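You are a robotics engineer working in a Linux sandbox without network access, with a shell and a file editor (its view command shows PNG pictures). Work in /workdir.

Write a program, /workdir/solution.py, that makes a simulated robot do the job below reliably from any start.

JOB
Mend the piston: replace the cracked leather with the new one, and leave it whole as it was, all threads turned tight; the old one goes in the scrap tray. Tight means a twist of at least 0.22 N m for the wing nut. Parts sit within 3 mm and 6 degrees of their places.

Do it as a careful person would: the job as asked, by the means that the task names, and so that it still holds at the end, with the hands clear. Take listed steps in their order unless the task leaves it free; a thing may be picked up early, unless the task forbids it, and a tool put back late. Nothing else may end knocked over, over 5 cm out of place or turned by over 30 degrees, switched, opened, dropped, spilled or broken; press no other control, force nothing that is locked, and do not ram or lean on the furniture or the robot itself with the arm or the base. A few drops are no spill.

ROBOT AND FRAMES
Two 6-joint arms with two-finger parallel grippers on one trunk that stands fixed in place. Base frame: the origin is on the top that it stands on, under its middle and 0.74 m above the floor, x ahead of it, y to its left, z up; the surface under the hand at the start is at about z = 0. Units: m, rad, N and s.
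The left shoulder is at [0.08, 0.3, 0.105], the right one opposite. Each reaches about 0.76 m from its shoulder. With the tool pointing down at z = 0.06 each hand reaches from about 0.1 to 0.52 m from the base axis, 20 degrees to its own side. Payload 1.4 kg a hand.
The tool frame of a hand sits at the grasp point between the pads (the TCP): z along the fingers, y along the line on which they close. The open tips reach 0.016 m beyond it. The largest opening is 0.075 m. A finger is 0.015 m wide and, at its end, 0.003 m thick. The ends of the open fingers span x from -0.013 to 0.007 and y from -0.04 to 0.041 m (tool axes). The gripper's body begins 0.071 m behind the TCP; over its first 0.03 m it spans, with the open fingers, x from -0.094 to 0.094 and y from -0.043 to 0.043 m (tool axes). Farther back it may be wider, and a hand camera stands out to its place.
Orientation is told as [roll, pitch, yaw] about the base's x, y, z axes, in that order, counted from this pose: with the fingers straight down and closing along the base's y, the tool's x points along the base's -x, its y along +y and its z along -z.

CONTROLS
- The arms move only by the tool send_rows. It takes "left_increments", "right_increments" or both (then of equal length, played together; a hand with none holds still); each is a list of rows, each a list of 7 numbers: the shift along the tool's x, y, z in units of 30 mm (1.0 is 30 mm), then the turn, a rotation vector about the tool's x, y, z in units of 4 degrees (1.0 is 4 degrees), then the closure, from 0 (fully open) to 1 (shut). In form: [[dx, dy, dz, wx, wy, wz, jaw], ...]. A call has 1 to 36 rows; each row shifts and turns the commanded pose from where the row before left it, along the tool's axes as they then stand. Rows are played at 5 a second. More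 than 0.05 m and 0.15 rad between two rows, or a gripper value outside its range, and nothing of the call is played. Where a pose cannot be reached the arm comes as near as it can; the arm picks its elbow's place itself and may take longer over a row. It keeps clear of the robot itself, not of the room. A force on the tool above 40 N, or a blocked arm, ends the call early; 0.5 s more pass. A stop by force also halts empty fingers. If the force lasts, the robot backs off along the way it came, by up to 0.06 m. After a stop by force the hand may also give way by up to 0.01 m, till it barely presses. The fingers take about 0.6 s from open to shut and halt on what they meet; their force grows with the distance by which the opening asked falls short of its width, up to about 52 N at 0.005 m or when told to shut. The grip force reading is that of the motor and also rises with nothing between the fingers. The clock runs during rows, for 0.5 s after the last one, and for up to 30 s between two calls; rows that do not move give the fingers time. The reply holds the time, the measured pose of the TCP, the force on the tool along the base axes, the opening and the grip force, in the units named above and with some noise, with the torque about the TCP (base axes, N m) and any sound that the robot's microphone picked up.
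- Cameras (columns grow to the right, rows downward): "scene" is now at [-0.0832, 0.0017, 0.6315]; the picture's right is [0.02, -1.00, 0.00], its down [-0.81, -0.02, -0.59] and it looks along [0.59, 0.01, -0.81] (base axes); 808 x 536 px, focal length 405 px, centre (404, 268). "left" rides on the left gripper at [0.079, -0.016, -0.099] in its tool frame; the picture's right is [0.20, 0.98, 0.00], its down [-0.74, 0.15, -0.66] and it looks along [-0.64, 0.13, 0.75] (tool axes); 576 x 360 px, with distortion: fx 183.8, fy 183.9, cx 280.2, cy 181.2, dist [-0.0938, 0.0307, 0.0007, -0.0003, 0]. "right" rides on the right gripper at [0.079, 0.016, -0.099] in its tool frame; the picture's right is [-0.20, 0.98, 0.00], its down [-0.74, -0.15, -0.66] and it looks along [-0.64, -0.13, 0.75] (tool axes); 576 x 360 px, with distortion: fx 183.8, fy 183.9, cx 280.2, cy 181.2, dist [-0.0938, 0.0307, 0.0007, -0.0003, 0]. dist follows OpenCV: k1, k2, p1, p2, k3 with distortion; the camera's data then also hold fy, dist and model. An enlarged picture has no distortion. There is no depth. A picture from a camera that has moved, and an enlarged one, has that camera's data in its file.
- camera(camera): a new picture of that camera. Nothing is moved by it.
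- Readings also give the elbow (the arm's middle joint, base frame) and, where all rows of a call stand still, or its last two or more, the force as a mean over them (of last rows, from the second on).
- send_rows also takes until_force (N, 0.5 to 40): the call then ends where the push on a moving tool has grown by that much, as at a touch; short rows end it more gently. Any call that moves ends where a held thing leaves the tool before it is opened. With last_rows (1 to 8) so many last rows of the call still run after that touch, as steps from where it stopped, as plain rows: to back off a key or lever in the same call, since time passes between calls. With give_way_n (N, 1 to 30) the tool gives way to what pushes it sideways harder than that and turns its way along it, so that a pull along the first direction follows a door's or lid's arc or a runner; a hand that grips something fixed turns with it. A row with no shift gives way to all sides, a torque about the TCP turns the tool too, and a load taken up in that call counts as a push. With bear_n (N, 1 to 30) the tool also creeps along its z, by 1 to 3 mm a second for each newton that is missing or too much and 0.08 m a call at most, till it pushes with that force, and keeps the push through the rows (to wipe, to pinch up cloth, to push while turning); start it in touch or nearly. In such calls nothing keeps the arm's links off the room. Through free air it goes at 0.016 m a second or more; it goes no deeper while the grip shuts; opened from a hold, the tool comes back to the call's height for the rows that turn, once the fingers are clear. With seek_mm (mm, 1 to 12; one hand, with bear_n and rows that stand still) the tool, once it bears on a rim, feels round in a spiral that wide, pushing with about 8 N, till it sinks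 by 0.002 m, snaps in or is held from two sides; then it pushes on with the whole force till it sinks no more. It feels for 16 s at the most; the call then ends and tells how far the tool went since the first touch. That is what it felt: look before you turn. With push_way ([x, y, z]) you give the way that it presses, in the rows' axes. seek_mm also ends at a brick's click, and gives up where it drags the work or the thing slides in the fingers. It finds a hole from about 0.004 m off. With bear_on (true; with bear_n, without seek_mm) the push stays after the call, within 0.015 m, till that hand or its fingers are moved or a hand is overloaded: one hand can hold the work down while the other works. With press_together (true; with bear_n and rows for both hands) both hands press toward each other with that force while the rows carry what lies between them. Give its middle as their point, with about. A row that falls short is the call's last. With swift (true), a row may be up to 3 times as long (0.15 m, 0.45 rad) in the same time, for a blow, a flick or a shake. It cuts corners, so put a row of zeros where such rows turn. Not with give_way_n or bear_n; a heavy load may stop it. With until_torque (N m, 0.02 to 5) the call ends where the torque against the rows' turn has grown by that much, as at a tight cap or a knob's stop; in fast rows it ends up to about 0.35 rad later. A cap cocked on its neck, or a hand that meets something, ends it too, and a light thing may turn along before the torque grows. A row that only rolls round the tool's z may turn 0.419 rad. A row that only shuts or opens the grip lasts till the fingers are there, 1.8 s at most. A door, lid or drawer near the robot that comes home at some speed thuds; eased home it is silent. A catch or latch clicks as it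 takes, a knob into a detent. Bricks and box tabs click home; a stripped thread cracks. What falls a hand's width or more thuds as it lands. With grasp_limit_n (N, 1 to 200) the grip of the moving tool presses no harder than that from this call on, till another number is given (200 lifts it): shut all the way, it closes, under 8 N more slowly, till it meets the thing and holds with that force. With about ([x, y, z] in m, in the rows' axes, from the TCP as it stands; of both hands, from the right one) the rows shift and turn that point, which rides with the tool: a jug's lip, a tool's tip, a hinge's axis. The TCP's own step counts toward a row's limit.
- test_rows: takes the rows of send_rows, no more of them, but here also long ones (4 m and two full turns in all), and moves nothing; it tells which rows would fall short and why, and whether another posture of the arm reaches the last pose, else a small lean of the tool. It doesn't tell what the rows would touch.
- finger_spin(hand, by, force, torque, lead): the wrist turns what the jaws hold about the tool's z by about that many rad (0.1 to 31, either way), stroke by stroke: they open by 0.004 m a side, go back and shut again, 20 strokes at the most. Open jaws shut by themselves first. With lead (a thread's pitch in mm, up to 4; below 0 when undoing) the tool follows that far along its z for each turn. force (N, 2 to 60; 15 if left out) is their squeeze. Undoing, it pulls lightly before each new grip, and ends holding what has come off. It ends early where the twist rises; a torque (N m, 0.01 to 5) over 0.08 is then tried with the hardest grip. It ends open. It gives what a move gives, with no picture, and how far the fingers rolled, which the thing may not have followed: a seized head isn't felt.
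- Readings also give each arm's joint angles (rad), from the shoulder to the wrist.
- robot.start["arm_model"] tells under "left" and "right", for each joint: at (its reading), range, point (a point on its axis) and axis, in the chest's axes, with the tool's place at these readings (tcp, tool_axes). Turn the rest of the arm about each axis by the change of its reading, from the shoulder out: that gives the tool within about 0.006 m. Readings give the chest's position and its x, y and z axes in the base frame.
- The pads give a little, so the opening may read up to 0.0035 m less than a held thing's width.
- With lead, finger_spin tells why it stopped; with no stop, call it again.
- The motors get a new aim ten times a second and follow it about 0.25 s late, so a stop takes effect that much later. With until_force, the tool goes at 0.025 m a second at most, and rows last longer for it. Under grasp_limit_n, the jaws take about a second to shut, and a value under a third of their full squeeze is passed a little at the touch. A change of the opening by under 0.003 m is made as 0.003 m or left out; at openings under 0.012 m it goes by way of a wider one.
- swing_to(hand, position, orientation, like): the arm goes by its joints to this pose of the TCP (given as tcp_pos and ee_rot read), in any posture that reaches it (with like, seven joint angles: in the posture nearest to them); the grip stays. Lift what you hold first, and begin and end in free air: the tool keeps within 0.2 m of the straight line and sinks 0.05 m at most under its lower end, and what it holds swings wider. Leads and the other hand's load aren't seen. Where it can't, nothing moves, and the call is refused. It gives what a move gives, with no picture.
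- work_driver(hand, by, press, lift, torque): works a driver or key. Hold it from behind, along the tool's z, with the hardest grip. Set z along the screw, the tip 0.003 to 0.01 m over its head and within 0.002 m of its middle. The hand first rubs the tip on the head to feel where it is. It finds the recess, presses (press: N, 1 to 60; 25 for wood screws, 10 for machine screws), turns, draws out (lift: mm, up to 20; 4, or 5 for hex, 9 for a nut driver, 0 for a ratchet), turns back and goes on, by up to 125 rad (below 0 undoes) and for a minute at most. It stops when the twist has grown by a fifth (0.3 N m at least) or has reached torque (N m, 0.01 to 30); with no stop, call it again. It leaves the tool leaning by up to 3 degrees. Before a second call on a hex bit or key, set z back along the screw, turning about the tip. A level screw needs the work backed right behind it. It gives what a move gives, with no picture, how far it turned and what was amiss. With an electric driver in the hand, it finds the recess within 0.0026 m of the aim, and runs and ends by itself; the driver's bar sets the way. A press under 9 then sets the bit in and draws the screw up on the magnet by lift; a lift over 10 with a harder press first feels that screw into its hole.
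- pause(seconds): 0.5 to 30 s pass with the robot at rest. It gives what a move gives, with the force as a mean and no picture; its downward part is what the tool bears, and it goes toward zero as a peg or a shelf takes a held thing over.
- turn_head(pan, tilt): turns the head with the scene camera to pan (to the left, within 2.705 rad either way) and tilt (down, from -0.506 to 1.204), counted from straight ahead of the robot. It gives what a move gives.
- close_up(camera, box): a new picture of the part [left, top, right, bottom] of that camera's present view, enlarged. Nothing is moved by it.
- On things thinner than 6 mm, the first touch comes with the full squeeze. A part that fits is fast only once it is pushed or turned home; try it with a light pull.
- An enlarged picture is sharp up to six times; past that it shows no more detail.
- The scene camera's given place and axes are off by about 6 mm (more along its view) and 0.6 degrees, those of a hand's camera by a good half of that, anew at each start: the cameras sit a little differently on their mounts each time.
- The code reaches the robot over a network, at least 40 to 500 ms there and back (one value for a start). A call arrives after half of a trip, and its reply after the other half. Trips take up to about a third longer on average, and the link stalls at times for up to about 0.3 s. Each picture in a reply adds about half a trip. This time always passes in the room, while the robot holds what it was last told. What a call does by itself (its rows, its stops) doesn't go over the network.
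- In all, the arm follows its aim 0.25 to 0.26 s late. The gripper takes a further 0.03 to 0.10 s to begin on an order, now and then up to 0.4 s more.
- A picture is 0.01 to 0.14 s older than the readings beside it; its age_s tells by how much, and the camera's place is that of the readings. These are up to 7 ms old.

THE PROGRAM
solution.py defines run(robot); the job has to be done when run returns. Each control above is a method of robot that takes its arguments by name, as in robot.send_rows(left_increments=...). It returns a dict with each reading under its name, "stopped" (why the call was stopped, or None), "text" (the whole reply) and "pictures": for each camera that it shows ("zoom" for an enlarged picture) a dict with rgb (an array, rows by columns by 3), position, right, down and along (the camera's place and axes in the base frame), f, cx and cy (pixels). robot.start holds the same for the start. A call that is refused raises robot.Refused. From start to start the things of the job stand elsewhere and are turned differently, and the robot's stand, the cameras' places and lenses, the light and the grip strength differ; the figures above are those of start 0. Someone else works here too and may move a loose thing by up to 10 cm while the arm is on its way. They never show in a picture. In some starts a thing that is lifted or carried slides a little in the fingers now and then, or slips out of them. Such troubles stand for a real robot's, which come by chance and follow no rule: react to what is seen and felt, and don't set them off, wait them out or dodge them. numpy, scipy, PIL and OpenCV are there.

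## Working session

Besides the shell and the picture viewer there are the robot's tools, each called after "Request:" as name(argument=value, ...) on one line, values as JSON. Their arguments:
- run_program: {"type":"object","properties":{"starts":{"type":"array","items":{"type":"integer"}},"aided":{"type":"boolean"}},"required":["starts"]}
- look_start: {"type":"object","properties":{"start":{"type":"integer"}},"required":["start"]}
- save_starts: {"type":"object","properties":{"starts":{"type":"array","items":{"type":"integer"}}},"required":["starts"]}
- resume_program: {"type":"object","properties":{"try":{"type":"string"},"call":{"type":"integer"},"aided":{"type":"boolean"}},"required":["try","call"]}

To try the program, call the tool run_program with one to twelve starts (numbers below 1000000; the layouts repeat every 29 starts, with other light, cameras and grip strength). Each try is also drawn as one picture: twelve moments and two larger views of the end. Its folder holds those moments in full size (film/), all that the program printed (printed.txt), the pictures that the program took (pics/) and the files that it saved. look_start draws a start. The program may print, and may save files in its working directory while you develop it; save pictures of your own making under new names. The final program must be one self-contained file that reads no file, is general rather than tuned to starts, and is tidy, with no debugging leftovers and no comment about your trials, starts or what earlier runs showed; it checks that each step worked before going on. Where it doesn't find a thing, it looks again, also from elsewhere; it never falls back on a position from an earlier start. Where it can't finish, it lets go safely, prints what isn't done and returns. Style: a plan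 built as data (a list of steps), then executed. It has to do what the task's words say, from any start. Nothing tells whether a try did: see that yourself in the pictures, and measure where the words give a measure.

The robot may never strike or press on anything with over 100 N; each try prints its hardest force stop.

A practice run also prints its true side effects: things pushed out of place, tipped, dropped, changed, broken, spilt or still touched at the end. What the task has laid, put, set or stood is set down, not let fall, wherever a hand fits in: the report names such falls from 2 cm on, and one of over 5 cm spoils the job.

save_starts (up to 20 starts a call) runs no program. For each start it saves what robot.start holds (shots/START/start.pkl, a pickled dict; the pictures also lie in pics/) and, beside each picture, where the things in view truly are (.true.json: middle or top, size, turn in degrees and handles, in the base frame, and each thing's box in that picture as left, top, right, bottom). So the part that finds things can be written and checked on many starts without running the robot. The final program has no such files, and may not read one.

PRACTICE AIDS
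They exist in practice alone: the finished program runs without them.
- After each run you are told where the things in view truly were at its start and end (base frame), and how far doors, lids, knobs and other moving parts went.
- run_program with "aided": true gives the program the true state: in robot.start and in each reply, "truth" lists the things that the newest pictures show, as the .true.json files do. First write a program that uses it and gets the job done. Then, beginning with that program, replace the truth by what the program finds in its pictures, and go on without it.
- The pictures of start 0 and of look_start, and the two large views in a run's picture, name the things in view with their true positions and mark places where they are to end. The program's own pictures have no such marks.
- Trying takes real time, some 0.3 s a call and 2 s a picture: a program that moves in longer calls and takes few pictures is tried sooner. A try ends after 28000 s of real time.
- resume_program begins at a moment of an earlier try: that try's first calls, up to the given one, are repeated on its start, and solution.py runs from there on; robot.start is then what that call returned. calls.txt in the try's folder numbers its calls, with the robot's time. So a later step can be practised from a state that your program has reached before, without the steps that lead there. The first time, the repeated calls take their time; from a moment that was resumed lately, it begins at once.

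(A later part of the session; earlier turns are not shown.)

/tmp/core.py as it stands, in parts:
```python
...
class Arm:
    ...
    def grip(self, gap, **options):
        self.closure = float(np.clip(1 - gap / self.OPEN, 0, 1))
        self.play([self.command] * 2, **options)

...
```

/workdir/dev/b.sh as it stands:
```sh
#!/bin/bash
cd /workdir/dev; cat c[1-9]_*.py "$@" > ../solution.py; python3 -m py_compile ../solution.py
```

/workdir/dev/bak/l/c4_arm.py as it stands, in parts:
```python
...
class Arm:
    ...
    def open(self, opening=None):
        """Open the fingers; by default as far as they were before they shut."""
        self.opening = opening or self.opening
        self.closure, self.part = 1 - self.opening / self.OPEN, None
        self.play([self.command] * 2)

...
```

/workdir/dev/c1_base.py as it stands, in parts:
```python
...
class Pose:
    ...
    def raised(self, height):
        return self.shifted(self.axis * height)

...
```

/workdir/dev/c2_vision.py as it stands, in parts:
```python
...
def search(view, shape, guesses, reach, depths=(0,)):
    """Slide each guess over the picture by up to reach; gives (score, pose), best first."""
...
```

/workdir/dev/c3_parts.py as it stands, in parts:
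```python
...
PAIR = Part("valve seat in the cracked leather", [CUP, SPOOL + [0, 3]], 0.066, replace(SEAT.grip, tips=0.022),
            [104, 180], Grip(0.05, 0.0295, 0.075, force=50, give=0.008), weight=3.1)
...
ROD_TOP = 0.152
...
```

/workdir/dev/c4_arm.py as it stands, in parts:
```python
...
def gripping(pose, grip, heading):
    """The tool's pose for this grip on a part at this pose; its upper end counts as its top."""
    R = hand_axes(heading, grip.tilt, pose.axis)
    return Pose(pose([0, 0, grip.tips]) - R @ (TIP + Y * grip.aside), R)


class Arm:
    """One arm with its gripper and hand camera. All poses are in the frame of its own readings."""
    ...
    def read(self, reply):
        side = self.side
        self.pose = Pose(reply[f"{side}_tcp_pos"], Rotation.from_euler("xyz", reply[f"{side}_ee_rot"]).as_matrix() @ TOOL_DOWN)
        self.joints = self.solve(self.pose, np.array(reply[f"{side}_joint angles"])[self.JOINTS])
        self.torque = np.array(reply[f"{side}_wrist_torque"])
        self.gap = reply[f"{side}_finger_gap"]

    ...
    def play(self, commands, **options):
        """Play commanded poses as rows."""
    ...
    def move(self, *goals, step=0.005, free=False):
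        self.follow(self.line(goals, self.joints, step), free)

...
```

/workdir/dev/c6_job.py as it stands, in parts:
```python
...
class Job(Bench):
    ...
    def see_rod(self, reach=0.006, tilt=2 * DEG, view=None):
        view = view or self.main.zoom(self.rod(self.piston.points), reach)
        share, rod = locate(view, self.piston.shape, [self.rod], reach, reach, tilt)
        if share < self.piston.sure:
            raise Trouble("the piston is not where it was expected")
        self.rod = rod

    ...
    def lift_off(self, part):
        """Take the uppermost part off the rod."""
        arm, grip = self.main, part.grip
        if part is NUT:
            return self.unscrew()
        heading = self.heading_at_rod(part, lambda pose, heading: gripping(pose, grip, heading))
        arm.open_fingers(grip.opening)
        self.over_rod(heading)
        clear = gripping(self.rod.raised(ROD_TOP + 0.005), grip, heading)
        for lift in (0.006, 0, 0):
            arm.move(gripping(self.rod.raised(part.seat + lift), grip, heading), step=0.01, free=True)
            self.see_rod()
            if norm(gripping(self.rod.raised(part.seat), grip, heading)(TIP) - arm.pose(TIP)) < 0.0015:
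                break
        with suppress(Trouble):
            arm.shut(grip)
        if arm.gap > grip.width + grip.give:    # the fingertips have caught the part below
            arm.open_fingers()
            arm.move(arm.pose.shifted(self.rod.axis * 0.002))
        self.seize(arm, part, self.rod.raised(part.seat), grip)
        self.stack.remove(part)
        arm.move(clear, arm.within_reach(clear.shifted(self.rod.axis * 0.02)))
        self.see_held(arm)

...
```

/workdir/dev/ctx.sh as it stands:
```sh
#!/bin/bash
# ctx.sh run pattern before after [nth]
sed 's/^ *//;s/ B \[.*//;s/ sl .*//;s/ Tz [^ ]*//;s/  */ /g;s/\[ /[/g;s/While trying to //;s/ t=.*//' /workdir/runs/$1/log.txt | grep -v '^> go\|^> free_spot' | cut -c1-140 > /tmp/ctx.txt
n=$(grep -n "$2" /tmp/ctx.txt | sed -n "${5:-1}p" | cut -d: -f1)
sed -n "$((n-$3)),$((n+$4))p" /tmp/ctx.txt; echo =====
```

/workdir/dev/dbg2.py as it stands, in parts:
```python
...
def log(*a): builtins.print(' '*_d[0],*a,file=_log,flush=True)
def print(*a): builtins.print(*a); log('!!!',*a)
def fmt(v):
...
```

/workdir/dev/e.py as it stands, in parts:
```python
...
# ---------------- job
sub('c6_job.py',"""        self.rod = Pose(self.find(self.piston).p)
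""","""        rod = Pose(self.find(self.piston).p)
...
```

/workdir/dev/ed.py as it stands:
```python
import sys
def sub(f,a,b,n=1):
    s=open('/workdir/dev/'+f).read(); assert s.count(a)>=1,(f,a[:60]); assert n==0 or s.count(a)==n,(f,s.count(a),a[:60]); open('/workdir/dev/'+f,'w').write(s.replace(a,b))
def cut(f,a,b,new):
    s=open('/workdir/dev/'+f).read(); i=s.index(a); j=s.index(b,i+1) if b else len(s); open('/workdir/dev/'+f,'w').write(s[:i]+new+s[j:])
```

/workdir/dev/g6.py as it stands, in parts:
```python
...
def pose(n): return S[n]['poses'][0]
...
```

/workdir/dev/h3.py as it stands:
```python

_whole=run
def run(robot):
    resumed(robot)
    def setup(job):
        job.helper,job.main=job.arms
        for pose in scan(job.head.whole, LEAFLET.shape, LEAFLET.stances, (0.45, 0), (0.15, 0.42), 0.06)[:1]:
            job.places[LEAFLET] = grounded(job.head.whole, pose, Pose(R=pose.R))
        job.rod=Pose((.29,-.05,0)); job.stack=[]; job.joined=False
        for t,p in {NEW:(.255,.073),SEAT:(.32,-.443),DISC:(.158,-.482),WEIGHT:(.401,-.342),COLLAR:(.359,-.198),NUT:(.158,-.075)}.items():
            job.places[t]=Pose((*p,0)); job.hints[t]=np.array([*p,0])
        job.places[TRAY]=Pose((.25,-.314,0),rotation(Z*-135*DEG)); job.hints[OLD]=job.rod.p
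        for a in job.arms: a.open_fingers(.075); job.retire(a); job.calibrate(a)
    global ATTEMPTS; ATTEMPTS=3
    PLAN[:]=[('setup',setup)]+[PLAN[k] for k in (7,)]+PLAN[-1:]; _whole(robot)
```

View /tmp/m.png

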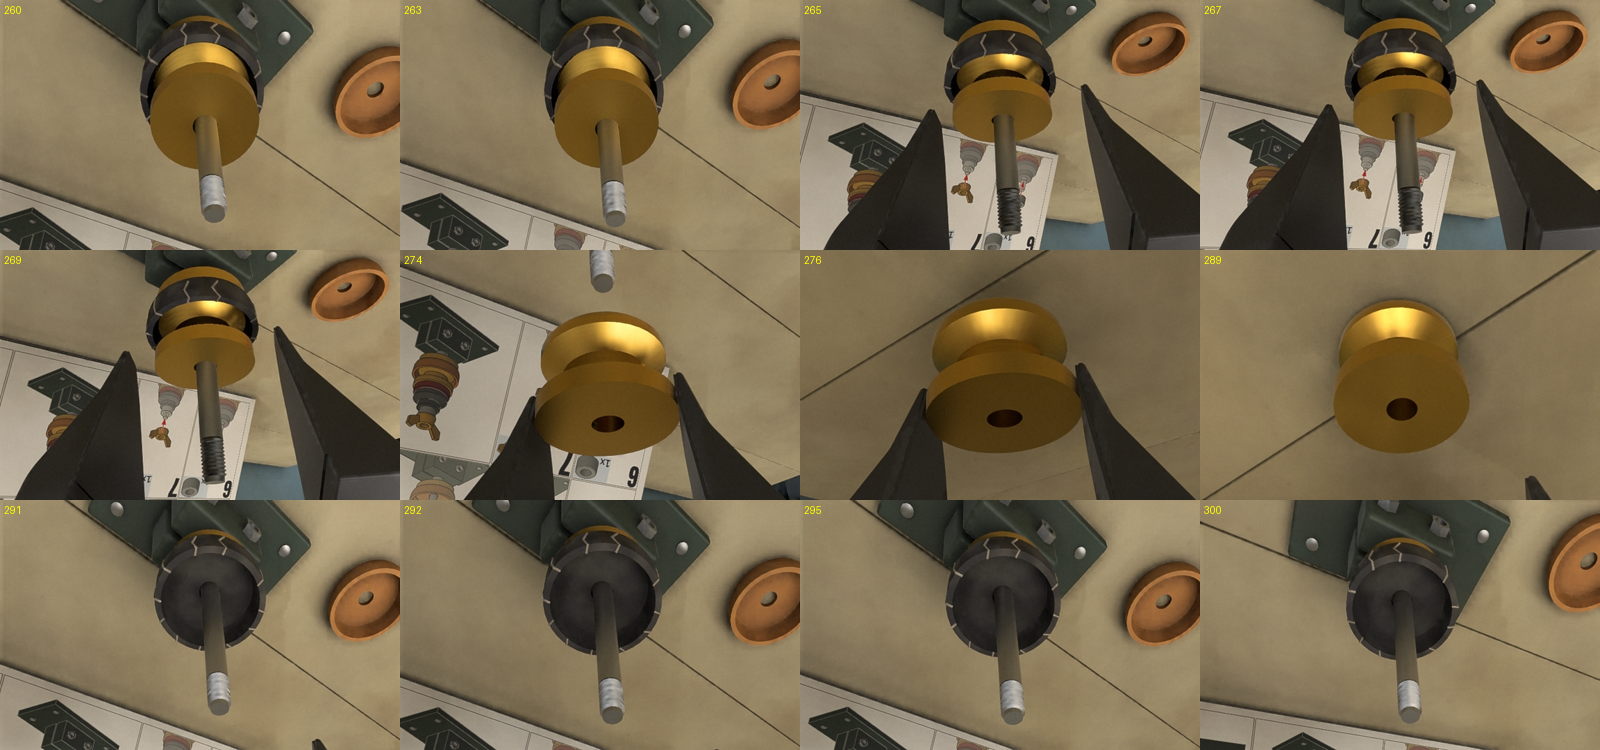

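```bash
cd /workdir/dev; python3 - <<'E'
from ed import *
sub('c6_job.py','''        clear = gripping(self.rod.raised(ROD_TOP + 0.005), grip, heading)
        for lift''','''        clear = gripping(self.rod.raised(ROD_TOP + 0.005), grip, heading)
        if grip.aside:      # both fingers have to go down on one side of the rod
            arm.move(clear, free=True)
            self.see_rod()
        for lift''')
E
./b.sh dbg2.py resume.py h3.py; cat inj2.py
```

```text
# ======== development only: parts let go in mid-carry
_rng=[None]; _drops=[0]; _follow2=Arm.follow; _ingo=[0]
_go2=Bench.go
def go2(self,arm,goal):
    _ingo[0]=1
    try: _go2(self,arm,goal)
    finally: _ingo[0]=0
Job.go=go2
def follow2(self,path,free=False):
    if _rng[0] is None: _rng[0]=np.random.default_rng(int(abs(self.rest).sum()*1e6))
    r=_rng[0]
    if _ingo[0] and self.part and len(path)>7 and _drops[0]<3 and r.random()<.22:
        _drops[0]+=1; k=int(r.integers(1,len(path)-3)); part=self.part
        _follow2(self,path[:k]); log('   DROP',part.name,fmt(self.pose))
        self.part=None; self.closure=max(0,1-(self.gap+.022+.02*(part is OLD))/self.OPEN)
        _follow2(self,path[k:k+3]); self.part=part; self.closure=1.0
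        self.play([self.command]*4)
    _follow2(self,path,free)
Arm.follow=follow2
```

Request:
resume_program(try="064_start266", call=248)

```text
start 266: the program ran to its end; ended at 619 s after 45 calls; force stops 0; side effects: none; picture: runs/066_start266/film.png
truly, at the start (base frame, m): new leather middle [0.255, 0.073, 0.008], turned 143.0 degrees; brass valve seat middle [0.29, -0.05, 0.084], turned -90.0 degrees; red valve disc middle [0.29, -0.05, 0.104], turned -90.0 degrees; iron valve weight middle [0.29, -0.05, 0.119], turned -90.0 degrees; steel collar middle [0.29, -0.05, 0.136], turned -90.0 degrees; wing nut middle [0.29, -0.05, 0.154], turned -90.0 degrees; cracked leather middle [0.29, -0.05, 0.073], turned -90.0 degrees; scrap top [0.25, -0.314, 0.004], turned -135.0 degrees; scrap tray middle [0.25, -0.314, 0.012], turned -135.0 degrees; piston leaflet middle [0.559, -0.028, 0.133], turned -84.0 degrees; seedling pot middle [0.65, -0.64, 0.043], turned 0.0 degrees
truly, at the end (base frame, m): new leather middle [0.255, 0.073, 0.008], turned 143.0 degrees; brass valve seat middle [0.32, -0.443, 0.015], turned -167.0 degrees; red valve disc middle [0.158, -0.482, 0.005], turned 111.0 degrees; iron valve weight middle [0.401, -0.342, 0.011], turned -145.0 degrees; steel collar middle [0.359, -0.198, 0.006], turned -165.0 degrees; wing nut middle [0.158, -0.075, 0.012], turned -111.0 degrees; cracked leather middle [0.245, -0.31, 0.012], turned 148.0 degrees; scrap top [0.251, -0.314, 0.004], turned -135.0 degrees; scrap tray middle [0.251, -0.314, 0.012], turned -135.0 degrees
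The piston is mended.
```

```bash
cd /workdir/dev; mkdir -p bak/n; cp c?_*.py bak/n; cat > inj3.py <<'E'


# ======== development only: parts let go on or just above the rod
_rng=[None]; _dropped=[]; _follow3=Arm.follow; _where=[None]
def mark(name):
    f=getattr(Job,name)
    @functools.wraps(f)
    def g(self,*a,**k):
        old=_where[0]; _where[0]=name
        try: return f(self,*a,**k)
        finally: _where[0]=old
    setattr(Job,name,g)
for _name in 'lift_off fit start_nut unscrew go fetch enter touch_down recover park pick_up'.split(): mark(_name)
PLAN=[(w,getattr(Job,f.__name__),*a) for w,f,*a in PLAN]
_P=dict(lift_off=.35,unscrew=.4,fit=.10,enter=.08,touch_down=.05,start_nut=.08)
def follow3(self,path,free=False):
    if _rng[0] is None: _rng[0]=np.random.default_rng(int(abs(self.rest).sum()*1e6))
    r=_rng[0]; part=self.part; key=(part,_where[0]=='lift_off')
    if part and len(path)>3 and len(_dropped)<5 and key not in _dropped and r.random()<_P.get(_where[0],0)*(2 if part is PAIR else 1):
        _dropped.append(key); k=int(r.integers(max(1,len(path)//3),len(path)))
        _follow3(self,path[:k]); log('   DROP',_where[0],part.name,fmt(self.pose@self.held))
        self.part=None; self.closure=max(0,1-(self.gap+.016)/self.OPEN)
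        _follow3(self,path[k:k+1]); self.play([self.command]*2); self.part=part; self.closure=1.0
        self.play([self.command]*4)
        path=path[k:]
    _follow3(self,path,free)
Arm.follow=follow3
E
./b.sh dbg2.py inj3.py
```

```text
(no output)
```

Request:
run_program(starts=[270,272,275,278,281,284,287,295])

```text
start 270: the program ran to its end; ended at 3192 s after 1375 calls; force stops 0; side effects: none; picture: runs/067_start270/film.png
truly, at the start (base frame, m): new leather middle [0.353, 0.078, 0.008], turned 41.0 degrees; brass valve seat middle [0.29, 0.15, 0.084], turned -90.0 degrees; red valve disc middle [0.29, 0.15, 0.104], turned -90.0 degrees; iron valve weight middle [0.29, 0.15, 0.119], turned -90.0 degrees; steel collar middle [0.29, 0.15, 0.136], turned -90.0 degrees; wing nut middle [0.29, 0.15, 0.154], turned -90.0 degrees; cracked leather middle [0.29, 0.15, 0.073], turned -90.0 degrees; scrap top [0.37, -0.1, 0.004], turned -90.0 degrees; piston leaflet middle [0.57, 0.152, 0.133], turned -91.0 degrees; scrap tray middle [0.37, -0.1, 0.012], turned -90.0 degrees; seedling pot middle [0.65, -0.44, 0.043], turned 0.0 degrees
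truly, at the end (base frame, m): new leather middle [0.289, 0.15, 0.074], turned -175.0 degrees; brass valve seat middle [0.29, 0.149, 0.085], turned -71.0 degrees; red valve disc middle [0.457, 0.141, 0.022], turned -163.0 degrees; iron valve weight middle [0.29, 0.15, 0.111], turned -83.0 degrees; steel collar middle [0.29, 0.149, 0.128], turned -46.0 degrees; wing nut middle [0.29, 0.15, 0.154], turned -99.0 degrees; cracked leather middle [0.37, -0.095, 0.012], turned -155.0 degrees; scrap top [0.37, -0.1, 0.004], turned -90.0 degrees; scrap tray middle [0.37, -0.1, 0.012], turned -90.0 degrees; piston leaflet middle [0.571, 0.152, 0.133], turned -91.0 degrees; seedling pot middle [0.65, -0.44, 0.043], turned 0.0 degrees
While trying to set the collar aside: the fingers did not close on the part.
While trying to pull the cracked leather off the valve seat: the valve seat in the cracked leather slipped from the fingers.
While trying to put the cracked leather in the scrap tray: the cracked leather is not where it was expected.
While trying to fit the new leather: stopped in row 5 (left hand): the arm was blocked (forearm on something outside); the commanded pose is now the measured one.
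While trying to fit the valve disc: the valve disc slipped from the fingers.
While trying to fit the valve weight: the valve weight slipped from the fingers.
While trying to start the wing nut on its thread: the wing nut did not take the thread.
While trying to start the wing nut on its thread: the hand met something.
While trying to start the wing nut on its thread: the hand met something.
While trying to start the wing nut on its thread: the hand met something.
The piston is mended.

start 272: the program ran to its end; ended at 564 s after 272 calls; force stops 0; side effects: wj valve disc on the floor; picture: runs/067_start272/film.png
truly, at the start (base frame, m): new leather middle [0.318, 0.02, 0.008], turned 89.0 degrees; brass valve seat middle [0.29, 0.15, 0.084], turned -90.0 degrees; red valve disc middle [0.29, 0.15, 0.104], turned -90.0 degrees; iron valve weight middle [0.29, 0.15, 0.119], turned -90.0 degrees; steel collar middle [0.29, 0.15, 0.136], turned -90.0 degrees; wing nut middle [0.29, 0.15, 0.154], turned -90.0 degrees; cracked leather middle [0.29, 0.15, 0.073], turned -90.0 degrees; scrap top [0.37, -0.1, 0.004], turned -90.0 degrees; piston leaflet middle [0.593, 0.223, 0.133], turned -85.0 degrees; scrap tray middle [0.37, -0.1, 0.012], turned -90.0 degrees; seedling pot middle [0.65, -0.44, 0.043], turned 0.0 degrees
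truly, at the end (base frame, m): new leather middle [0.318, 0.02, 0.008], turned 89.0 degrees; brass valve seat middle [0.29, 0.15, 0.085], turned -90.0 degrees; red valve disc middle [-0.614, -0.202, -0.735], turned -6.0 degrees; iron valve weight middle [0.205, 0.021, 0.011], turned -118.0 degrees; steel collar middle [0.28, 0.303, 0.006], turned -44.0 degrees; wing nut middle [0.168, 0.119, 0.012], turned 68.0 degrees; cracked leather middle [0.29, 0.15, 0.074], turned -90.0 degrees; scrap top [0.37, -0.1, 0.004], turned -90.0 degrees; scrap tray middle [0.37, -0.1, 0.012], turned -90.0 degrees; piston leaflet middle [0.593, 0.223, 0.133], turned -85.0 degrees; seedling pot middle [0.65, -0.44, 0.043], turned 0.0 degrees
While trying to set the valve disc aside: the valve disc slipped from the fingers.
While trying to set the valve disc aside: the fingers did not close on the part.
While trying to set the valve disc aside: the fingers did not close on the part.
While trying to set the valve disc aside: the fingers did not close on the part.
While trying to set the valve disc aside: the fingers did not close on the part.
While trying to set the valve disc aside: the fingers did not close on the part.
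While trying to set the valve disc aside: the fingers did not close on the part.
While trying to set the valve disc aside: the fingers did not close on the part.
Not done: set the valve disc aside; pull the cracked leather off the valve seat; set the valve seat aside; put the cracked leather in the scrap tray; fit the new leather; fit the valve seat; fit the valve disc; fit the valve weight; fit the collar; start the wing nut on its thread; turn the wing nut tight; take the hands clear.

start 275: the program ran to its end; ended at 608 s after 292 calls; force stops 0; side effects: none; picture: runs/067_start275/film.png
truly, at the start (base frame, m): new leather middle [0.132, 0.185, 0.008], turned 47.0 degrees; brass valve seat middle [0.29, 0.15, 0.084], turned -90.0 degrees; red valve disc middle [0.29, 0.15, 0.104], turned -90.0 degrees; iron valve weight middle [0.29, 0.15, 0.119], turned -90.0 degrees; steel collar middle [0.29, 0.15, 0.136], turned -90.0 degrees; wing nut middle [0.29, 0.15, 0.154], turned -90.0 degrees; cracked leather middle [0.29, 0.15, 0.073], turned -90.0 degrees; scrap top [0.228, -0.113, 0.004], turned 69.0 degrees; piston leaflet middle [0.586, 0.305, 0.133], turned -100.0 degrees; scrap tray middle [0.228, -0.113, 0.012], turned 69.0 degrees; seedling pot middle [0.65, -0.44, 0.043], turned 0.0 degrees
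truly, at the end (base frame, m): 
While trying to set the valve weight aside: the valve weight slipped from the fingers.
While trying to set the valve disc aside: the valve disc slipped from the fingers.
While trying to set the valve disc aside: the fingers did not close on the part.
While trying to set the valve disc aside: the fingers did not close on the part.
While trying to set the valve disc aside: the fingers did not close on the part.
While trying to set the valve disc aside: the fingers did not close on the part.
While trying to set the valve disc aside: the fingers did not close on the part.
While trying to set the valve disc aside: the fingers did not close on the part.
While trying to set the valve disc aside: the fingers did not close on the part.
Not done: set the valve disc aside; pull the cracked leather off the valve seat; set the valve seat aside; put the cracked leather in the scrap tray; fit the new leather; fit the valve seat; fit the valve disc; fit the valve weight; fit the collar; start the wing nut on its thread; turn the wing nut tight; take the hands clear.

start 278: the program ran to its end; ended at 598 s after 306 calls; force stops 0; side effects: none; picture: runs/067_start278/film.png
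truly, at the start (base frame, m): new leather middle [0.309, 0.077, 0.008], turned 80.0 degrees; brass valve seat middle [0.19, 0.15, 0.084], turned -90.0 degrees; red valve disc middle [0.19, 0.15, 0.104], turned -90.0 degrees; iron valve weight middle [0.19, 0.15, 0.119], turned -90.0 degrees; steel collar middle [0.19, 0.15, 0.136], turned -90.0 degrees; wing nut middle [0.19, 0.15, 0.154], turned -90.0 degrees; cracked leather middle [0.19, 0.15, 0.073], turned -90.0 degrees; scrap top [0.27, -0.1, 0.004], turned -90.0 degrees; piston leaflet middle [0.509, 0.223, 0.133], turned -87.0 degrees; seedling pot middle [0.55, -0.44, 0.043], turned 0.0 degrees; scrap tray middle [0.27, -0.1, 0.012], turned -90.0 degrees
truly, at the end (base frame, m): new leather middle [0.309, 0.077, 0.008], turned 80.0 degrees; brass valve seat middle [0.272, -0.109, 0.019], turned 164.0 degrees; red valve disc middle [0.224, 0.447, 0.005], turned 41.0 degrees; iron valve weight middle [0.152, 0.015, 0.011], turned -99.0 degrees; steel collar middle [0.263, 0.343, 0.006], turned 15.0 degrees; wing nut middle [0.299, 0.238, 0.012], turned 167.0 degrees; cracked leather middle [0.19, 0.149, 0.074], turned -101.0 degrees; scrap top [0.27, -0.099, 0.004], turned -91.0 degrees; piston leaflet middle [0.509, 0.223, 0.133], turned -87.0 degrees; seedling pot middle [0.55, -0.44, 0.043], turned 0.0 degrees; scrap tray middle [0.27, -0.099, 0.012], turned -91.0 degrees
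While trying to pull the cracked leather off the valve seat: the valve seat in the cracked leather slipped from the fingers.
While trying to pull the cracked leather off the valve seat: the fingers did not close on the part.
While trying to pull the cracked leather off the valve seat: the fingers did not close on the part.
While trying to pull the cracked leather off the valve seat: the fingers did not close on the part.
While trying to pull the cracked leather off the valve seat: the fingers did not close on the part.
While trying to pull the cracked leather off the valve seat: the fingers did not close on the part.
While trying to pull the cracked leather off the valve seat: the fingers did not close on the part.
While trying to pull the cracked leather off the valve seat: the fingers did not close on the part.
Not done: pull the cracked leather off the valve seat; set the valve seat aside; put the cracked leather in the scrap tray; fit the new leather; fit the valve seat; fit the valve disc; fit the valve weight; fit the collar; start the wing nut on its thread; turn the wing nut tight; take the hands clear.

start 281: the program ran to its end; ended at 1270 s after 711 calls; force stops 0; side effects: none; picture: runs/067_start281/film.png
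truly, at the start (base frame, m): new leather middle [0.403, 0.113, 0.008], turned -90.0 degrees; brass valve seat middle [0.29, 0.15, 0.084], turned -90.0 degrees; red valve disc middle [0.29, 0.15, 0.104], turned -90.0 degrees; iron valve weight middle [0.29, 0.15, 0.119], turned -90.0 degrees; steel collar middle [0.29, 0.15, 0.136], turned -90.0 degrees; wing nut middle [0.29, 0.15, 0.154], turned -90.0 degrees; cracked leather middle [0.29, 0.15, 0.073], turned -90.0 degrees; scrap top [0.37, -0.1, 0.004], turned -90.0 degrees; piston leaflet middle [0.575, 0.299, 0.133], turned -96.0 degrees; scrap tray middle [0.37, -0.1, 0.012], turned -90.0 degrees; seedling pot middle [0.65, -0.44, 0.043], turned 0.0 degrees
truly, at the end (base frame, m): 
While trying to set the collar aside: the collar slipped from the fingers.
The piston is mended.

start 284: the program ran to its end; ended at 7213 s after 2034 calls; force stops 1, the hardest at 47 N; side effects: none; picture: runs/067_start284/film.png
truly, at the start (base frame, m): new leather middle [0.145, -0.003, 0.008], turned 90.0 degrees; brass valve seat middle [0.29, 0.15, 0.084], turned -90.0 degrees; red valve disc middle [0.29, 0.15, 0.104], turned -90.0 degrees; iron valve weight middle [0.29, 0.15, 0.119], turned -90.0 degrees; steel collar middle [0.29, 0.15, 0.136], turned -90.0 degrees; wing nut middle [0.29, 0.15, 0.154], turned -90.0 degrees; cracked leather middle [0.29, 0.15, 0.073], turned -90.0 degrees; scrap top [0.37, -0.1, 0.004], turned -90.0 degrees; piston leaflet middle [0.475, 0.319, 0.133], turned -100.0 degrees; scrap tray middle [0.37, -0.1, 0.012], turned -90.0 degrees; seedling pot middle [0.65, -0.44, 0.043], turned 0.0 degrees
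truly, at the end (base frame, m): new leather middle [0.145, -0.003, 0.008], turned 90.0 degrees; brass valve seat middle [0.282, 0.499, 0.019], turned 1.0 degrees; red valve disc middle [0.159, 0.477, 0.005], turned 49.0 degrees; iron valve weight middle [0.24, 0.399, 0.011], turned 19.0 degrees; steel collar middle [0.263, 0.302, 0.006], turned -11.0 degrees; wing nut middle [0.162, 0.122, 0.012], turned 77.0 degrees; cracked leather middle [0.282, 0.499, 0.008], turned 1.0 degrees; scrap top [0.37, -0.1, 0.004], turned -90.0 degrees; piston leaflet middle [0.475, 0.319, 0.133], turned -100.0 degrees; scrap tray middle [0.37, -0.1, 0.012], turned -90.0 degrees; seedling pot middle [0.65, -0.44, 0.043], turned 0.0 degrees
While trying to pull the cracked leather off the valve seat: the valve seat in the cracked leather is not seen in the hand.
While trying to put the cracked leather in the scrap tray: the cracked leather is nowhere to be seen.
While trying to put the cracked leather in the scrap tray: the cracked leather is nowhere to be seen.
While trying to put the cracked leather in the scrap tray: the cracked leather is nowhere to be seen.
While trying to put the cracked leather in the scrap tray: the cracked leather is nowhere to be seen.
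While trying to put the cracked leather in the scrap tray: the cracked leather is nowhere to be seen.
While trying to put the cracked leather in the scrap tray: the cracked leather is nowhere to be seen.
While trying to put the cracked leather in the scrap tray: the cracked leather is nowhere to be seen.
While trying to put the cracked leather in the scrap tray: the cracked leather is nowhere to be seen.
Not done: put the cracked leather in the scrap tray; fit the new leather; fit the valve seat; fit the valve disc; fit the valve weight; fit the collar; start the wing nut on its thread; turn the wing nut tight; take the hands clear.

start 287: the program ran to its end; ended at 3647 s after 2287 calls; force stops 0; side effects: none; picture: runs/067_start287/film.png
truly, at the start (base frame, m): new leather middle [0.116, -0.086, 0.008], turned 56.0 degrees; brass valve seat middle [0.24, 0.15, 0.084], turned -90.0 degrees; red valve disc middle [0.24, 0.15, 0.104], turned -90.0 degrees; iron valve weight middle [0.24, 0.15, 0.119], turned -90.0 degrees; steel collar middle [0.24, 0.15, 0.136], turned -90.0 degrees; wing nut middle [0.24, 0.15, 0.154], turned -90.0 degrees; cracked leather middle [0.24, 0.15, 0.073], turned -90.0 degrees; scrap top [0.32, -0.1, 0.004], turned -90.0 degrees; piston leaflet middle [0.533, 0.179, 0.133], turned -83.0 degrees; scrap tray middle [0.32, -0.1, 0.012], turned -90.0 degrees; seedling pot middle [0.6, -0.44, 0.043], turned 0.0 degrees
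truly, at the end (base frame, m): new leather middle [0.116, -0.086, 0.008], turned 56.0 degrees; brass valve seat middle [0.24, 0.15, 0.085], turned -90.0 degrees; red valve disc middle [0.24, 0.15, 0.104], turned -90.0 degrees; iron valve weight middle [0.24, 0.15, 0.12], turned -90.0 degrees; steel collar middle [0.24, 0.146, 0.152], turned -86.0 degrees; wing nut middle [0.301, 0.3, 0.012], turned -178.0 degrees; cracked leather middle [0.24, 0.15, 0.074], turned -90.0 degrees; scrap top [0.32, -0.1, 0.004], turned -90.0 degrees; scrap tray middle [0.32, -0.1, 0.012], turned -90.0 degrees; piston leaflet middle [0.533, 0.179, 0.133], turned -83.0 degrees; seedling pot middle [0.6, -0.44, 0.043], turned 0.0 degrees
While trying to set the collar aside: the collar slipped from the fingers.
While trying to set the collar aside: the collar is nowhere to be seen.
While trying to set the collar aside: the collar is nowhere to be seen.
While trying to set the collar aside: the collar is nowhere to be seen.
While trying to set the collar aside: the collar is nowhere to be seen.
While trying to set the collar aside: the collar is nowhere to be seen.
While trying to set the collar aside: the collar is nowhere to be seen.
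While trying to set the collar aside: the collar is nowhere to be seen.
Not done: set the collar aside; set the valve weight aside; set the valve disc aside; pull the cracked leather off the valve seat; set the valve seat aside; put the cracked leather in the scrap tray; fit the new leather; fit the valve seat; fit the valve disc; fit the valve weight; fit the collar; start the wing nut on its thread; turn the wing nut tight; take the hands clear.

start 295: the program ran to its end; ended at 592 s after 288 calls; force stops 0; side effects: none; picture: runs/067_start295/film.png
truly, at the start (base frame, m): new leather middle [0.255, 0.073, 0.008], turned 143.0 degrees; brass valve seat middle [0.29, -0.05, 0.084], turned -90.0 degrees; red valve disc middle [0.29, -0.05, 0.104], turned -90.0 degrees; iron valve weight middle [0.29, -0.05, 0.119], turned -90.0 degrees; steel collar middle [0.29, -0.05, 0.136], turned -90.0 degrees; wing nut middle [0.29, -0.05, 0.154], turned -90.0 degrees; cracked leather middle [0.29, -0.05, 0.073], turned -90.0 degrees; scrap top [0.25, -0.314, 0.004], turned -135.0 degrees; scrap tray middle [0.25, -0.314, 0.012], turned -135.0 degrees; piston leaflet middle [0.559, -0.028, 0.133], turned -84.0 degrees; seedling pot middle [0.65, -0.64, 0.043], turned 0.0 degrees
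truly, at the end (base frame, m): new leather middle [0.255, 0.073, 0.008], turned 143.0 degrees; brass valve seat middle [0.179, -0.463, 0.015], turned -140.0 degrees; red valve disc middle [0.158, 0.124, 0.005], turned -61.0 degrees; iron valve weight middle [0.36, -0.198, 0.011], turned -118.0 degrees; steel collar middle [0.157, 0.024, 0.006], turned -64.0 degrees; wing nut middle [0.158, -0.095, 0.012], turned -123.0 degrees; cracked leather middle [0.244, 0.208, 0.008], turned 156.0 degrees; scrap top [0.25, -0.314, 0.004], turned -135.0 degrees; scrap tray middle [0.25, -0.314, 0.012], turned -135.0 degrees
While trying to pull the cracked leather off the valve seat: the valve seat in the cracked leather slipped from the fingers.
While trying to put the cracked leather in the scrap tray: no free spot on the table.
While trying to put the cracked leather in the scrap tray: no free spot on the table.
While trying to put the cracked leather in the scrap tray: no free spot on the table.
While trying to put the cracked leather in the scrap tray: no free spot on the table.
While trying to put the cracked leather in the scrap tray: no free spot on the table.
While trying to put the cracked leather in the scrap tray: no free spot on the table.
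While trying to put the cracked leather in the scrap tray: no free spot on the table.
While trying to put the cracked leather in the scrap tray: no free spot on the table.
Not done: put the cracked leather in the scrap tray; fit the new leather; fit the valve seat; fit the valve disc; fit the valve weight; fit the collar; start the wing nut on its thread; turn the wing nut tight; take the hands clear.
```

```bash
cd /workdir/dev; for s in 270 272 275 278 281 284 287 295; do echo $s $(grep DROP ../runs/067_start$s/log.txt | sed 's/ *DROP//' | tr '\n' ';'); done; f(){ ./ctx.sh 067_start$1 "$2" $3 $4 $5 | grep -v "^mv\|TEXT"; }; f 270 "DROP .* valve disc" 0 16; f 270 "DROP .* valve weight" 0 16;  f 275 "DROP .* valve disc" 0 16; f 278 "DROP" 0 18
```

```text
270 lift_off valve seat in the cracked leather P[295 145 170]; fit valve seat P[289 146 90]; touch_down valve disc P[292 148 171]; touch_down valve weight P[288 147 157]; start_nut wing nut P[291 145 153];
272 lift_off valve disc P[291 147 170];
275 lift_off valve weight P[291 139 174]; lift_off valve disc P[288 138 174];
278 lift_off valve seat in the cracked leather P[195 159 166];
281 lift_off collar P[288 157 146]; fit valve weight P[287 157 121];
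284 lift_off valve seat in the cracked leather P[290 149 126];
287 lift_off collar P[241 148 169];
295 lift_off valve seat in the cracked leather P[292 -53 147];
DROP touch_down valve disc P[292 148 171]
!!! fit the valve disc: the valve disc slipped from the fingers.
> recover
> fit valve disc
see 544 rod3 0.68 at [291.4 145.9 156.9] d [-0. -1.6 -0.6] ax [0.2 -0.2]
see 545 rod3 0.65 at [290.7 146.1 155.9] d [-0.6 0.3 -1. ] ax [-1.3 0.6]
see 545 disc 0.59 at [282.6 148.5 107.3] d [-7.1 3.6 4.3] ax [2.4 -1.3]
> fit valve weight
> pick_up left valve weight .
see 546 weight 0.92 at [379. 261.8 2.9] d [0. 0.3 -0.6] ax [0.1 -0.1]
see 547 weight 0.85 at [379. 260.7 2.7] d [0.1 -1.1 -0.2] ax [-0.1 0. ]
=====
DROP touch_down valve weight P[288 147 157]
!!! fit the valve weight: the valve weight slipped from the fingers.
> recover
> fit valve weight
see 555 rod4 0.56 at [288.5 148.8 156. ] d [0.5 1.1 -0.2] ax [0.3 -0.3]
see 556 rod4 0.54 at [288.5 148.8 156. ] d [-0. -0. -0.] ax [0. 0.]
see 556 weight 0.81 at [289.2 146.5 103.6] d [0.3 -0.2 -8.4] ax [1.2 -1. ]
> fit collar
> pick_up left collar .
see 557 collar 0.89 at [278.6 299.9 3.9] d [1.2 -0.1 -0.4] ax [-0.3 -0.4]
see 558 collar 0.84 at [278.8 300.1 3.8] d [0.3 0.2 -0.1] ax [0.2 0.3]
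=====
DROP lift_off valve disc P[288 138 174]
!!! set the valve disc aside: the valve disc slipped from the fingers.
> recover
> set_aside valve disc
see 058 rod3 0.89 at [288.7 139.1 161.8] d [3.9 -2.4 -0.1] ax [0.1 0.2]
see 059 rod3 0.87 at [288.6 139.2 161.8] d [-0.1 0.1 -0. ] ax [-0.1 0.1]
see 059 disc 0.58 at [283.8 141.3 112. ] d [-7.6 3.8 3.6] ax [2.9 -1.4]
> lift_off valve disc
see 060 rod4 0.70 at [289.8 140. 161.8] d [1.2 0.9 -0.2] ax [-0. -0.]
see 061 rod4 0.72 at [285.6 142.4 161. ] d [-4.2 2.4 -0.4] ax [0.1 -0.1]
see 062 rod4 0.74 at [285.1 142.4 161.2] d [-0.5 0. 0.2] ax [0.1 -0.1]
=====
DROP lift_off valve seat in the cracked leather P[195 159 166]
!!! pull the cracked leather off the valve seat: the valve seat in the cracked leather slipped from the fingers.
> recover
> strip
see 061 rod1 0.68 at [196.7 157.6 150.9] d [0.5 3.3 -2.9] ax [-0.4 0.6]
see 062 rod1 0.67 at [196.5 157.8 151.3] d [-0.3 0.2 0.4] ax [-0.1 0. ]
see 062 pair 0.48 at [193.6 161.5 66.8] d [-1.2 0.9 1.4] ax [-0.3 -0.2]
> lift_off valve seat in the cracked leather
see 063 rod3 0.55 at [194.5 160.6 152.6] d [-2. 2.8 1.2] ax [-0.1 -0.5]
see 064 rod3 0.60 at [197.1 155. 152.9] d [2.6 -5.6 0.6] ax [1. -0.1]
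see 065 rod3 0.57 at [196.7 153.9 153.4] d [-0.5 -1. 0.5] ax [0.1 -0. ]
see 066 rod3 0.56 at [196.8 154. 153.2] d [0.1 0.1 -0.1] ax [0.2 0. ]
shut gap 9.5 52.4
=====
```

```bash
cd /workdir/dev; python3 - <<'E'
import glob,re,collections,numpy as np
res=collections.defaultdict(list)
for f in sorted(glob.glob('/workdir/runs/0[456]*/log.txt')):
    if int(f[14:17])<45: continue
    L=open(f).read().split('\n'); prev=None
    for l in L:
        m=re.search(r'see (\d+) (\w+) ([\d.]+) at \[(.*?)\] d \[(.*?)\] ax \[(.*?)\]',l)
        if not m: continue
        if prev and prev[1]==m[1] and prev[2].startswith('rod') and not m[2].startswith('rod'):
            d=np.array(m[5].split(),float); res[m[2]].append((float(m[3]),round(float(np.hypot(*d[:2])),1),d[2],f[14:17]+'/'+f[23:26],m[1]))
        prev=m
for k,v in res.items():
    q=np.array([x[:3] for x in v]); print(k,len(v),'share pct',np.percentile(q[:,0],[2,10,50]).round(2),'lat',np.percentile(q[:,1],[50,90,98]).round(1),'dz',np.percentile(q[:,2],[2,50,98]).round(1))
    if k!='nut': print('    ',[ (a,b,float(c),r,p) for a,b,c,r,p in sorted(v) if a<.7 or b>3.5 or abs(c)>4][:14])
E
```

```text
nut 1716 share pct [0.69 0.8  0.85] lat [0.4 1.  1.6] dz [-1.9  0.2 10.7]
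new 45 share pct [0.69 0.7  0.72] lat [0.1 0.3 0.4] dz [-0.4 -0.1  0.3]
     [(0.69, 0.0, -0.1, '045/140', '107'), (0.69, 0.1, -0.2, '045/135', '085')]
seat 50 share pct [0.28 0.69 0.77] lat [0.2 2.2 7.1] dz [-13.6   0.1   2.2]
     [(0.25, 7.1, -0.5, '055/236', '208'), (0.28, 2.8, -13.6, '056/236', '167'), (0.28, 7.6, 4.7, '067/270', '230'), (0.31, 3.6, -14.8, '056/236', '165'), (0.67, 0.9, 0.8, '045/135', '100'), (0.69, 0.5, 0.4, '045/127', '102'), (0.73, 6.4, 0.1, '067/284', '195')]
disc 48 share pct [0.59 0.64 0.67] lat [0.6 1.2 8.5] dz [-1.7 -0.6  4.3]
     [(0.58, 8.5, 3.6, '067/275', '059'), (0.59, 8.0, 4.3, '067/270', '545'), (0.61, 0.4, -0.1, '047/197', '123'), (0.61, 9.0, 4.7, '067/272', '052'), (0.63, 0.9, -1.7, '045/131', '118'), (0.64, 0.3, -0.6, '045/135', '114'), (0.65, 0.2, -0.2, '045/136', '124'), (0.65, 0.3, -0.3, '045/140', '140'), (0.65, 0.6, -0.9, '047/176', '119'), (0.65, 0.9, -1.0, '045/129', '118'), (0.66, 0.1, -0.4, '055/238', '167'), (0.66, 0.3, -0.6, '046/163', '112'), (0.66, 0.4, -0.6, '046/168', '169'), (0.66, 0.4, -0.1, '047/183', '115')]
weight 47 share pct [0.77 0.78 0.82] lat [0.2 0.5 0.6] dz [-0.9  0.1  0.4]
     [(0.81, 0.4, -8.4, '067/270', '556')]
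collar 56 share pct [0.29 0.3  0.82] lat [0.6 1.6 2.5] dz [-6.1  0.5  1. ]
     [(0.28, 0.9, -6.0, '067/287', '542'), (0.29, 1.7, -5.0, '067/287', '794'), (0.29, 6.5, 1.8, '067/287', '1545'), (0.3, 0.8, -6.1, '067/287', '1044'), (0.3, 1.6, -5.0, '067/287', '039'), (0.3, 1.8, -4.9, '067/287', '289'), (0.31, 2.6, -7.4, '067/287', '1292'), (0.32, 1.4, -5.3, '055/233', '144'), (0.35, 1.1, -5.4, '055/233', '142'), (0.37, 2.0, -4.4, '055/235', '043')]
pair 5 share pct [0.21 0.31 0.64] lat [6.8 7.4 7.4] dz [-4.1  1.4  2.7]
     [(0.19, 1.6, -4.6, '067/270', '065'), (0.48, 1.5, 1.4, '067/278', '062'), (0.64, 7.4, 2.8, '067/295', '059'), (0.85, 6.8, 2.1, '049/214', '072'), (0.85, 7.4, 1.2, '049/211', '076')]
old 16 share pct [0.27 0.28 0.29] lat [0.6 2.7 2.8] dz [-6.7 -3.6  1.9]
     [(0.27, 0.2, -3.5, '067/284', '809'), (0.28, 0.7, -4.1, '055/236', '232'), (0.28, 0.8, -4.3, '067/284', '505'), (0.28, 1.3, -5.2, '067/284', '203'), (0.29, 0.1, -3.0, '067/284', '660'), (0.29, 0.3, -3.6, '067/284', '1113'), (0.29, 0.3, -3.5, '067/284', '354'), (0.29, 0.4, -3.6, '055/235', '184'), (0.29, 0.7, -4.2, '067/284', '954'), (0.3, 0.1, -3.1, '055/235', '532'), (0.3, 0.3, -3.4, '067/284', '1265'), (0.3, 0.6, -3.9, '055/235', '341'), (0.31, 0.5, -3.8, '055/235', '435'), (0.31, 2.7, -7.3, '067/270', '356')]
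```

```bash
cd /workdir/dev; f(){ ./ctx.sh 067_start$1 "$2" $3 $4 $5 | grep -v "TEXT"; }; f 284 "DROP" 0 42 | cut -c1-100; f 287 DROP 0 14 | grep -v ^mv; cat ov.py | head -30
```

```text
DROP lift_off valve seat in the cracked leather P[290 149 126]
mv l 1 P[286 151 161] err [2.3 -2.7 4.4] 1.1 F [0.3 0.6 0.2] gap 62.7
mv l 12 P[286 151 215] err [1.8 -0.4 -49.2] 7.9 F [-0.1 0.8 -37.3] gap 9.1
see 057 pair 0.12 at [289.7 138.4 129. ] d [7.2 -9.2 -2.9] ax [-1. 2.2]
see 057 pair 0.14 at [301.8 141.4 152.4] d [5.7 0.1 8.3] ax [9.3 -0.4]
see 057 seat 0.15 at [292.6 137.7 136. ] d [9.1 -8.1 1.4] ax [-1.4 4.1]
see 057 seat 0.26 at [296.7 145.8 136.6] d [-11.2 0.9 2.8] ax [11.1 -0. ]
!!! pull the cracked leather off the valve seat: the valve seat in the cracked leather is not seen i
> recover
mv l 4 P[289 150 193] err [-7.3 5.2 -55.8] 9.7 F [-0.7 2. -1.3] gap 71.8
> strip
> find valve seat in the cracked leather
mv l 12 P[250 389 160] err [2.4 1.8 3.1] 0.9 F [1. -1.4 -1.3] gap 71.8
see 061 pair 0.41 at [315.4 159.6 55.5] d [-3.1 1.2 -5.5] ax [-1.6 0.6]
see 062 pair 0.88 at [289.4 148.6 58.9] d [-35.6 -14.5 42.7] ax [1.7 1.1]
see 064 pair 0.41 at [315.4 159.6 55.5] d [-2.8 1.1 -4.8] ax [-1.1 0.4]
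see 065 pair 0.87 at [289.5 148.7 58.9] d [-36.1 -14.1 43.5] ax [1.5 2.1]
see 070 pair 0.49 at [385.4 -191.8 -10.3] d [-5.6 -23.3 0. ] ax [-0.2 0.1]
see 071 pair 0.32 at [310.7 -144.5 83.3] d [8.5 11.1 0.1] ax [-0.1 0.1]
see 075 pair 0.48 at [389.1 -191. -7. ] d [-20.4 -24.4 -0. ] ax [-0.1 -0. ]
see 077 pair 0.52 at [404.2 606.5 58.4] d [-1.1 0.5 -0.1] ax [0. -0.]
see 078 pair 0.51 at [349.7 566.8 30.7] d [19.2 -9.7 13. ] ax [-0.3 0.8]
see 079 pair 0.51 at [349.1 566.1 31.3] d [-6.8 13.3 -0. ] ax [0.1 -0.1]
see 083 pair 0.50 at [382.4 -187.8 5.2] d [-12.4 -16. 0.1] ax [-0. 0.1]
see 087 pair 0.46 at [368.9 -594.1 64.6] d [0.2 -1.3 -0. ] ax [0.1 -0. ]
see 088 pair 0.43 at [409.9 -623.1 27.1] d [-2.8 -4.5 0. ] ax [-0. 0.1]
see 091 pair 0.49 at [372.2 -596.9 10.9] d [-3.8 -2.6 0. ] ax [0.1 0.1]
mv l 14 P[265 171 140] err [0.3 0.3 -1.1] 0.3 F [-0.6 1.5 -1.8] gap 71.8
mv l 9 P[230 300 140] err [-0.8 -0.8 -1. ] 0.5 F [1.8 -0.6 1.1] gap 71.8
see 094 pair 0.23 at [277.8 148.3 -5.3] d [6.3 -2.1 -5.7] ax [-0.3 0.1]
see 095 pair 0.26 at [261.2 422.3 -47.1] d [2.4 3.9 -16.4] ax [2.9 -2.2]
see 096 pair 0.24 at [282.3 143.1 18.6] d [8.6 7.4 11.8] ax [0.8 3.3]
mv l 21 P[54 162 140] err [0.2 -1.6 -1.2] 0.3 F [0.4 0.3 1.2] gap 71.8
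see 098 pair 0.23 at [9.4 -4.6 38.5] d [-1.6 4.8 -9.8] ax [-6. -1.6]
see 099 pair 0.26 at [14.2 -32.8 12.9] d [1.4 -9.3 19.6] ax [0.8 -2. ]
see 100 pair 0.19 at [12.9 -12.3 46.9] d [0.9 -8.6 -8.3] ax [0.3 -0.8]
mv l 22 P[250 389 160] err [1.2 2.5 0.2] 0.4 F [-0.2 -0.8 -0.4] gap 71.8
mv r 14 P[249 -155 140] err [-2. 0.8 1.4] 0.9 F [-1.6 -0.3 -1.8] gap 74.9
see 102 pair 0.21 at [351.4 -150.8 17.1] d [-0.5 -3.1 6.6] ax [1.6 1.4]
see 103 pair 0.25 at [336.8 -153.3 5.3] d [-12. -2.2 -3. ] ax [0.6 -0.8]
mv r 12 P[54 -162 140] err [0.9 3.5 1.9] 0.4 F [2. 0.7 1.2] gap 74.9
see 105 pair 0.25 at [97.9 -22.2 23.1] d [-4.2 -14.9 -0.7] ax [-2. 0.4]
=====
DROP lift_off collar P[241 148 169]
!!! set the collar aside: the collar slipped from the fingers.
> recover
> set_aside collar
see 038 rod5 0.78 at [240.2 150.1 154.3] d [0.2 0.8 0.3] ax [0.1 -0.2]
see 039 rod5 0.77 at [240.2 150.2 154.4] d [-0.1 0.1 0.1] ax [-0. 0.1]
see 039 collar 0.30 at [238.3 150.9 127.5] d [-1.5 0.6 -5. ] ax [1.3 -0.6]
> find collar
see 041 collar 0.66 at [242. -1.9 -31.9] d [-48.3 -33.5 1.5] ax [1. -1.]
see 042 collar 0.65 at [247.4 24.9 -15.2] d [20. -13.8 -1.2] ax [1. 1.]
see 043 collar 0.61 at [237.3 19.2 23.1] d [-17.7 -7.4 0.7] ax [0.8 -0.4]
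see 044 collar 0.62 at [249.6 19.5 21.4] d [16.4 -5.8 -0.6] ax [0.9 0.2]
=====
import sys,glob,pickle,cv2,numpy as np
# ov.py run cols width ids...
r=sys.argv[1]; d=sorted(glob.glob('/workdir/runs/*'+r if '_' in r else '/workdir/runs/%03d_*'%int(r)))[-1]; cols=int(sys.argv[2]); w=int(sys.argv[3]); S=pickle.load(open(d+'/shots.pkl','rb')); ims=[]
ids=[]
for a in sys.argv[4:]: ids+=list(range(int(a.split('-')[0]),int(a.split('-')[-1])+1))
for i in ids:
    n='%03d'%i; im=(255*(cv2.imread(d+'/'+n+'.jpg')/255.)**.7).astype(np.uint8); k=w/im.shape[1]; im=cv2.resize(im,None,fx=k,fy=k,interpolation=cv2.INTER_AREA)[:int(w*.667)]
    for j,(name,q,p,R,px) in enumerate(S[n]['fits']):
        for u in px[::2].astype(float):
            x,y=int((u[0]+.5)*k),int((u[1]+.5)*k)
            if y<im.shape[0] and x<im.shape[1]: im[y,x]=[(0,255,0),(255,255,0),(255,0,255)][j%3]
    cv2.putText(im,n+' '+' '.join('%s %.2f'%f[:2] for f in S[n]['fits']),(2,12),0,.4,(0,255,255),1); ims.append(im)
h=max(i.shape[0] for i in ims); W=np.zeros((h*((len(ims)+cols-1)//cols),w*cols,3),np.uint8)
for k,i in enumerate(ims): W[k//cols*h:k//cols*h+i.shape[0],k%cols*w:k%cols*w+i.shape[1]]=i[:,:w]
cv2.imwrite('/tmp/m.png',W)
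```

```bash
cd /workdir/dev; n=$(grep -n DROP ../runs/067_start284/log.txt | head -1 | cut -d: -f1); sed -n "$n,$((n+18))p" ../runs/067_start284/log.txt | sed 's/^ *//;s/  */ /g' | cut -c1-330; grep -h TEXT ../runs/0[456]*/log.txt | sed 's/^ *//;s/[0-9.-]\+/N/g' | sort | uniq -c | sort -rn | cut -c1-260 | head -24; python3 ov.py 067_start287 2 500 38-39; cp /tmp/m.png /tmp/a.png; python3 ov.py 067_start275 1 500 59; cp /tmp/m.png /tmp/b.png; python3 ov.py 067_start278 1 500 62; python3 -c "
import cv2,numpy as np
a,b,c=[cv2.imread('/tmp/%s.png'%n) for n in 'abm']; cv2.imwrite('/tmp/m.png',np.vstack([a,np.hstack([b,c])]))"
```

```text
DROP lift_off valve seat in the cracked leather P[290 149 126]
mv l 1 P[286 151 161] err [ 2.3 -2.7 4.4] 1.1 F [0.3 0.6 0.2] Tz 0.03 gap 62.7 sl 0.42
mv l 12 P[286 151 215] err [ 1.8 -0.4 -49.2] 7.9 F [ -0.1 0.8 -37.3] Tz 0.04 gap 9.1 sl 0.26
see 057 pair 0.12 at [289.7 138.4 129. ] d [ 7.2 -9.2 -2.9] ax [-1. 2.2]
see 057 pair 0.14 at [301.8 141.4 152.4] d [5.7 0.1 8.3] ax [ 9.3 -0.4]
see 057 seat 0.15 at [292.6 137.7 136. ] d [ 9.1 -8.1 1.4] ax [-1.4 4.1]
see 057 seat 0.26 at [296.7 145.8 136.6] d [-11.2 0.9 2.8] ax [11.1 -0. ]
!!! While trying to pull the cracked leather off the valve seat: the valve seat in the cracked leather is not seen in the hand.
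> recover t=461/588
mv l 4 P[289 150 193] err [ -7.3 5.2 -55.8] 9.7 F [-0.7 2. -1.3] Tz 0.01 gap 71.8 sl 0.14
> strip t=468/592
> go left P[286 152 196] t=468/592
> find valve seat in the cracked leather t=470/593
> go left P[214 200 140] t=470/593
> go left P[214 200 190] t=472/594
> go left P[250 389 160] t=474/595
TEXT stopped in row 8 (left hand): the force on the tool passed its limit at 47 N (the readings are from after the stop); the commanded pose is now the measured one
> go left P[250 389 160] t=476/622
mv l 12 P[250 389 160] err [2.4 1.8 3.1] 0.9 F [ 1. -1.4 -1.3] Tz -0.03 gap 71.8 sl 0.19 B [ 2 5 1 -7 0 3] [ 2 7 12 6 5 6]
     22 TEXT heard: thud
     20 TEXT stopped in row N (left hand): the held thing left the tool; the commanded pose is now the measured one
      9 TEXT stopped in row N (right hand): the held thing left the tool; the commanded pose is now the measured one
      9 TEXT left hand out of reach, approached as far as the arm can: row N (row N: joint N at its end (N is at the shoulder); short by N m and N rad)
      4 TEXT left hand out of reach, approached as far as the arm can: row N (row N: the arm can't take that pose from this posture; short by N m and N rad)
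      3 TEXT stopped in row N (left hand): the force on the tool passed its limit at N N (the readings are from after the stop); the commanded pose is now the measured one
      2 TEXT left hand out of reach, approached as far as the arm can: row N (row N: the arm would meet the other arm; short by N m and N rad)
      2 TEXT heard: thud stopped in row N (right hand): the held thing left the tool; the commanded pose is now the measured one
      2 TEXT heard: thud stopped in row N (left hand): the held thing left the tool; the commanded pose is now the measured one
      1 TEXT the left forearm leant on something, up to N N stopped in row N (left hand): the arm was blocked (forearm on something outside); the commanded pose is now the measured one
      1 TEXT right hand out of reach, approached as far as the arm can: row N (row N: the arm would meet the robot's body; short by N m and N rad)
      1 TEXT heard: thud, thud
```

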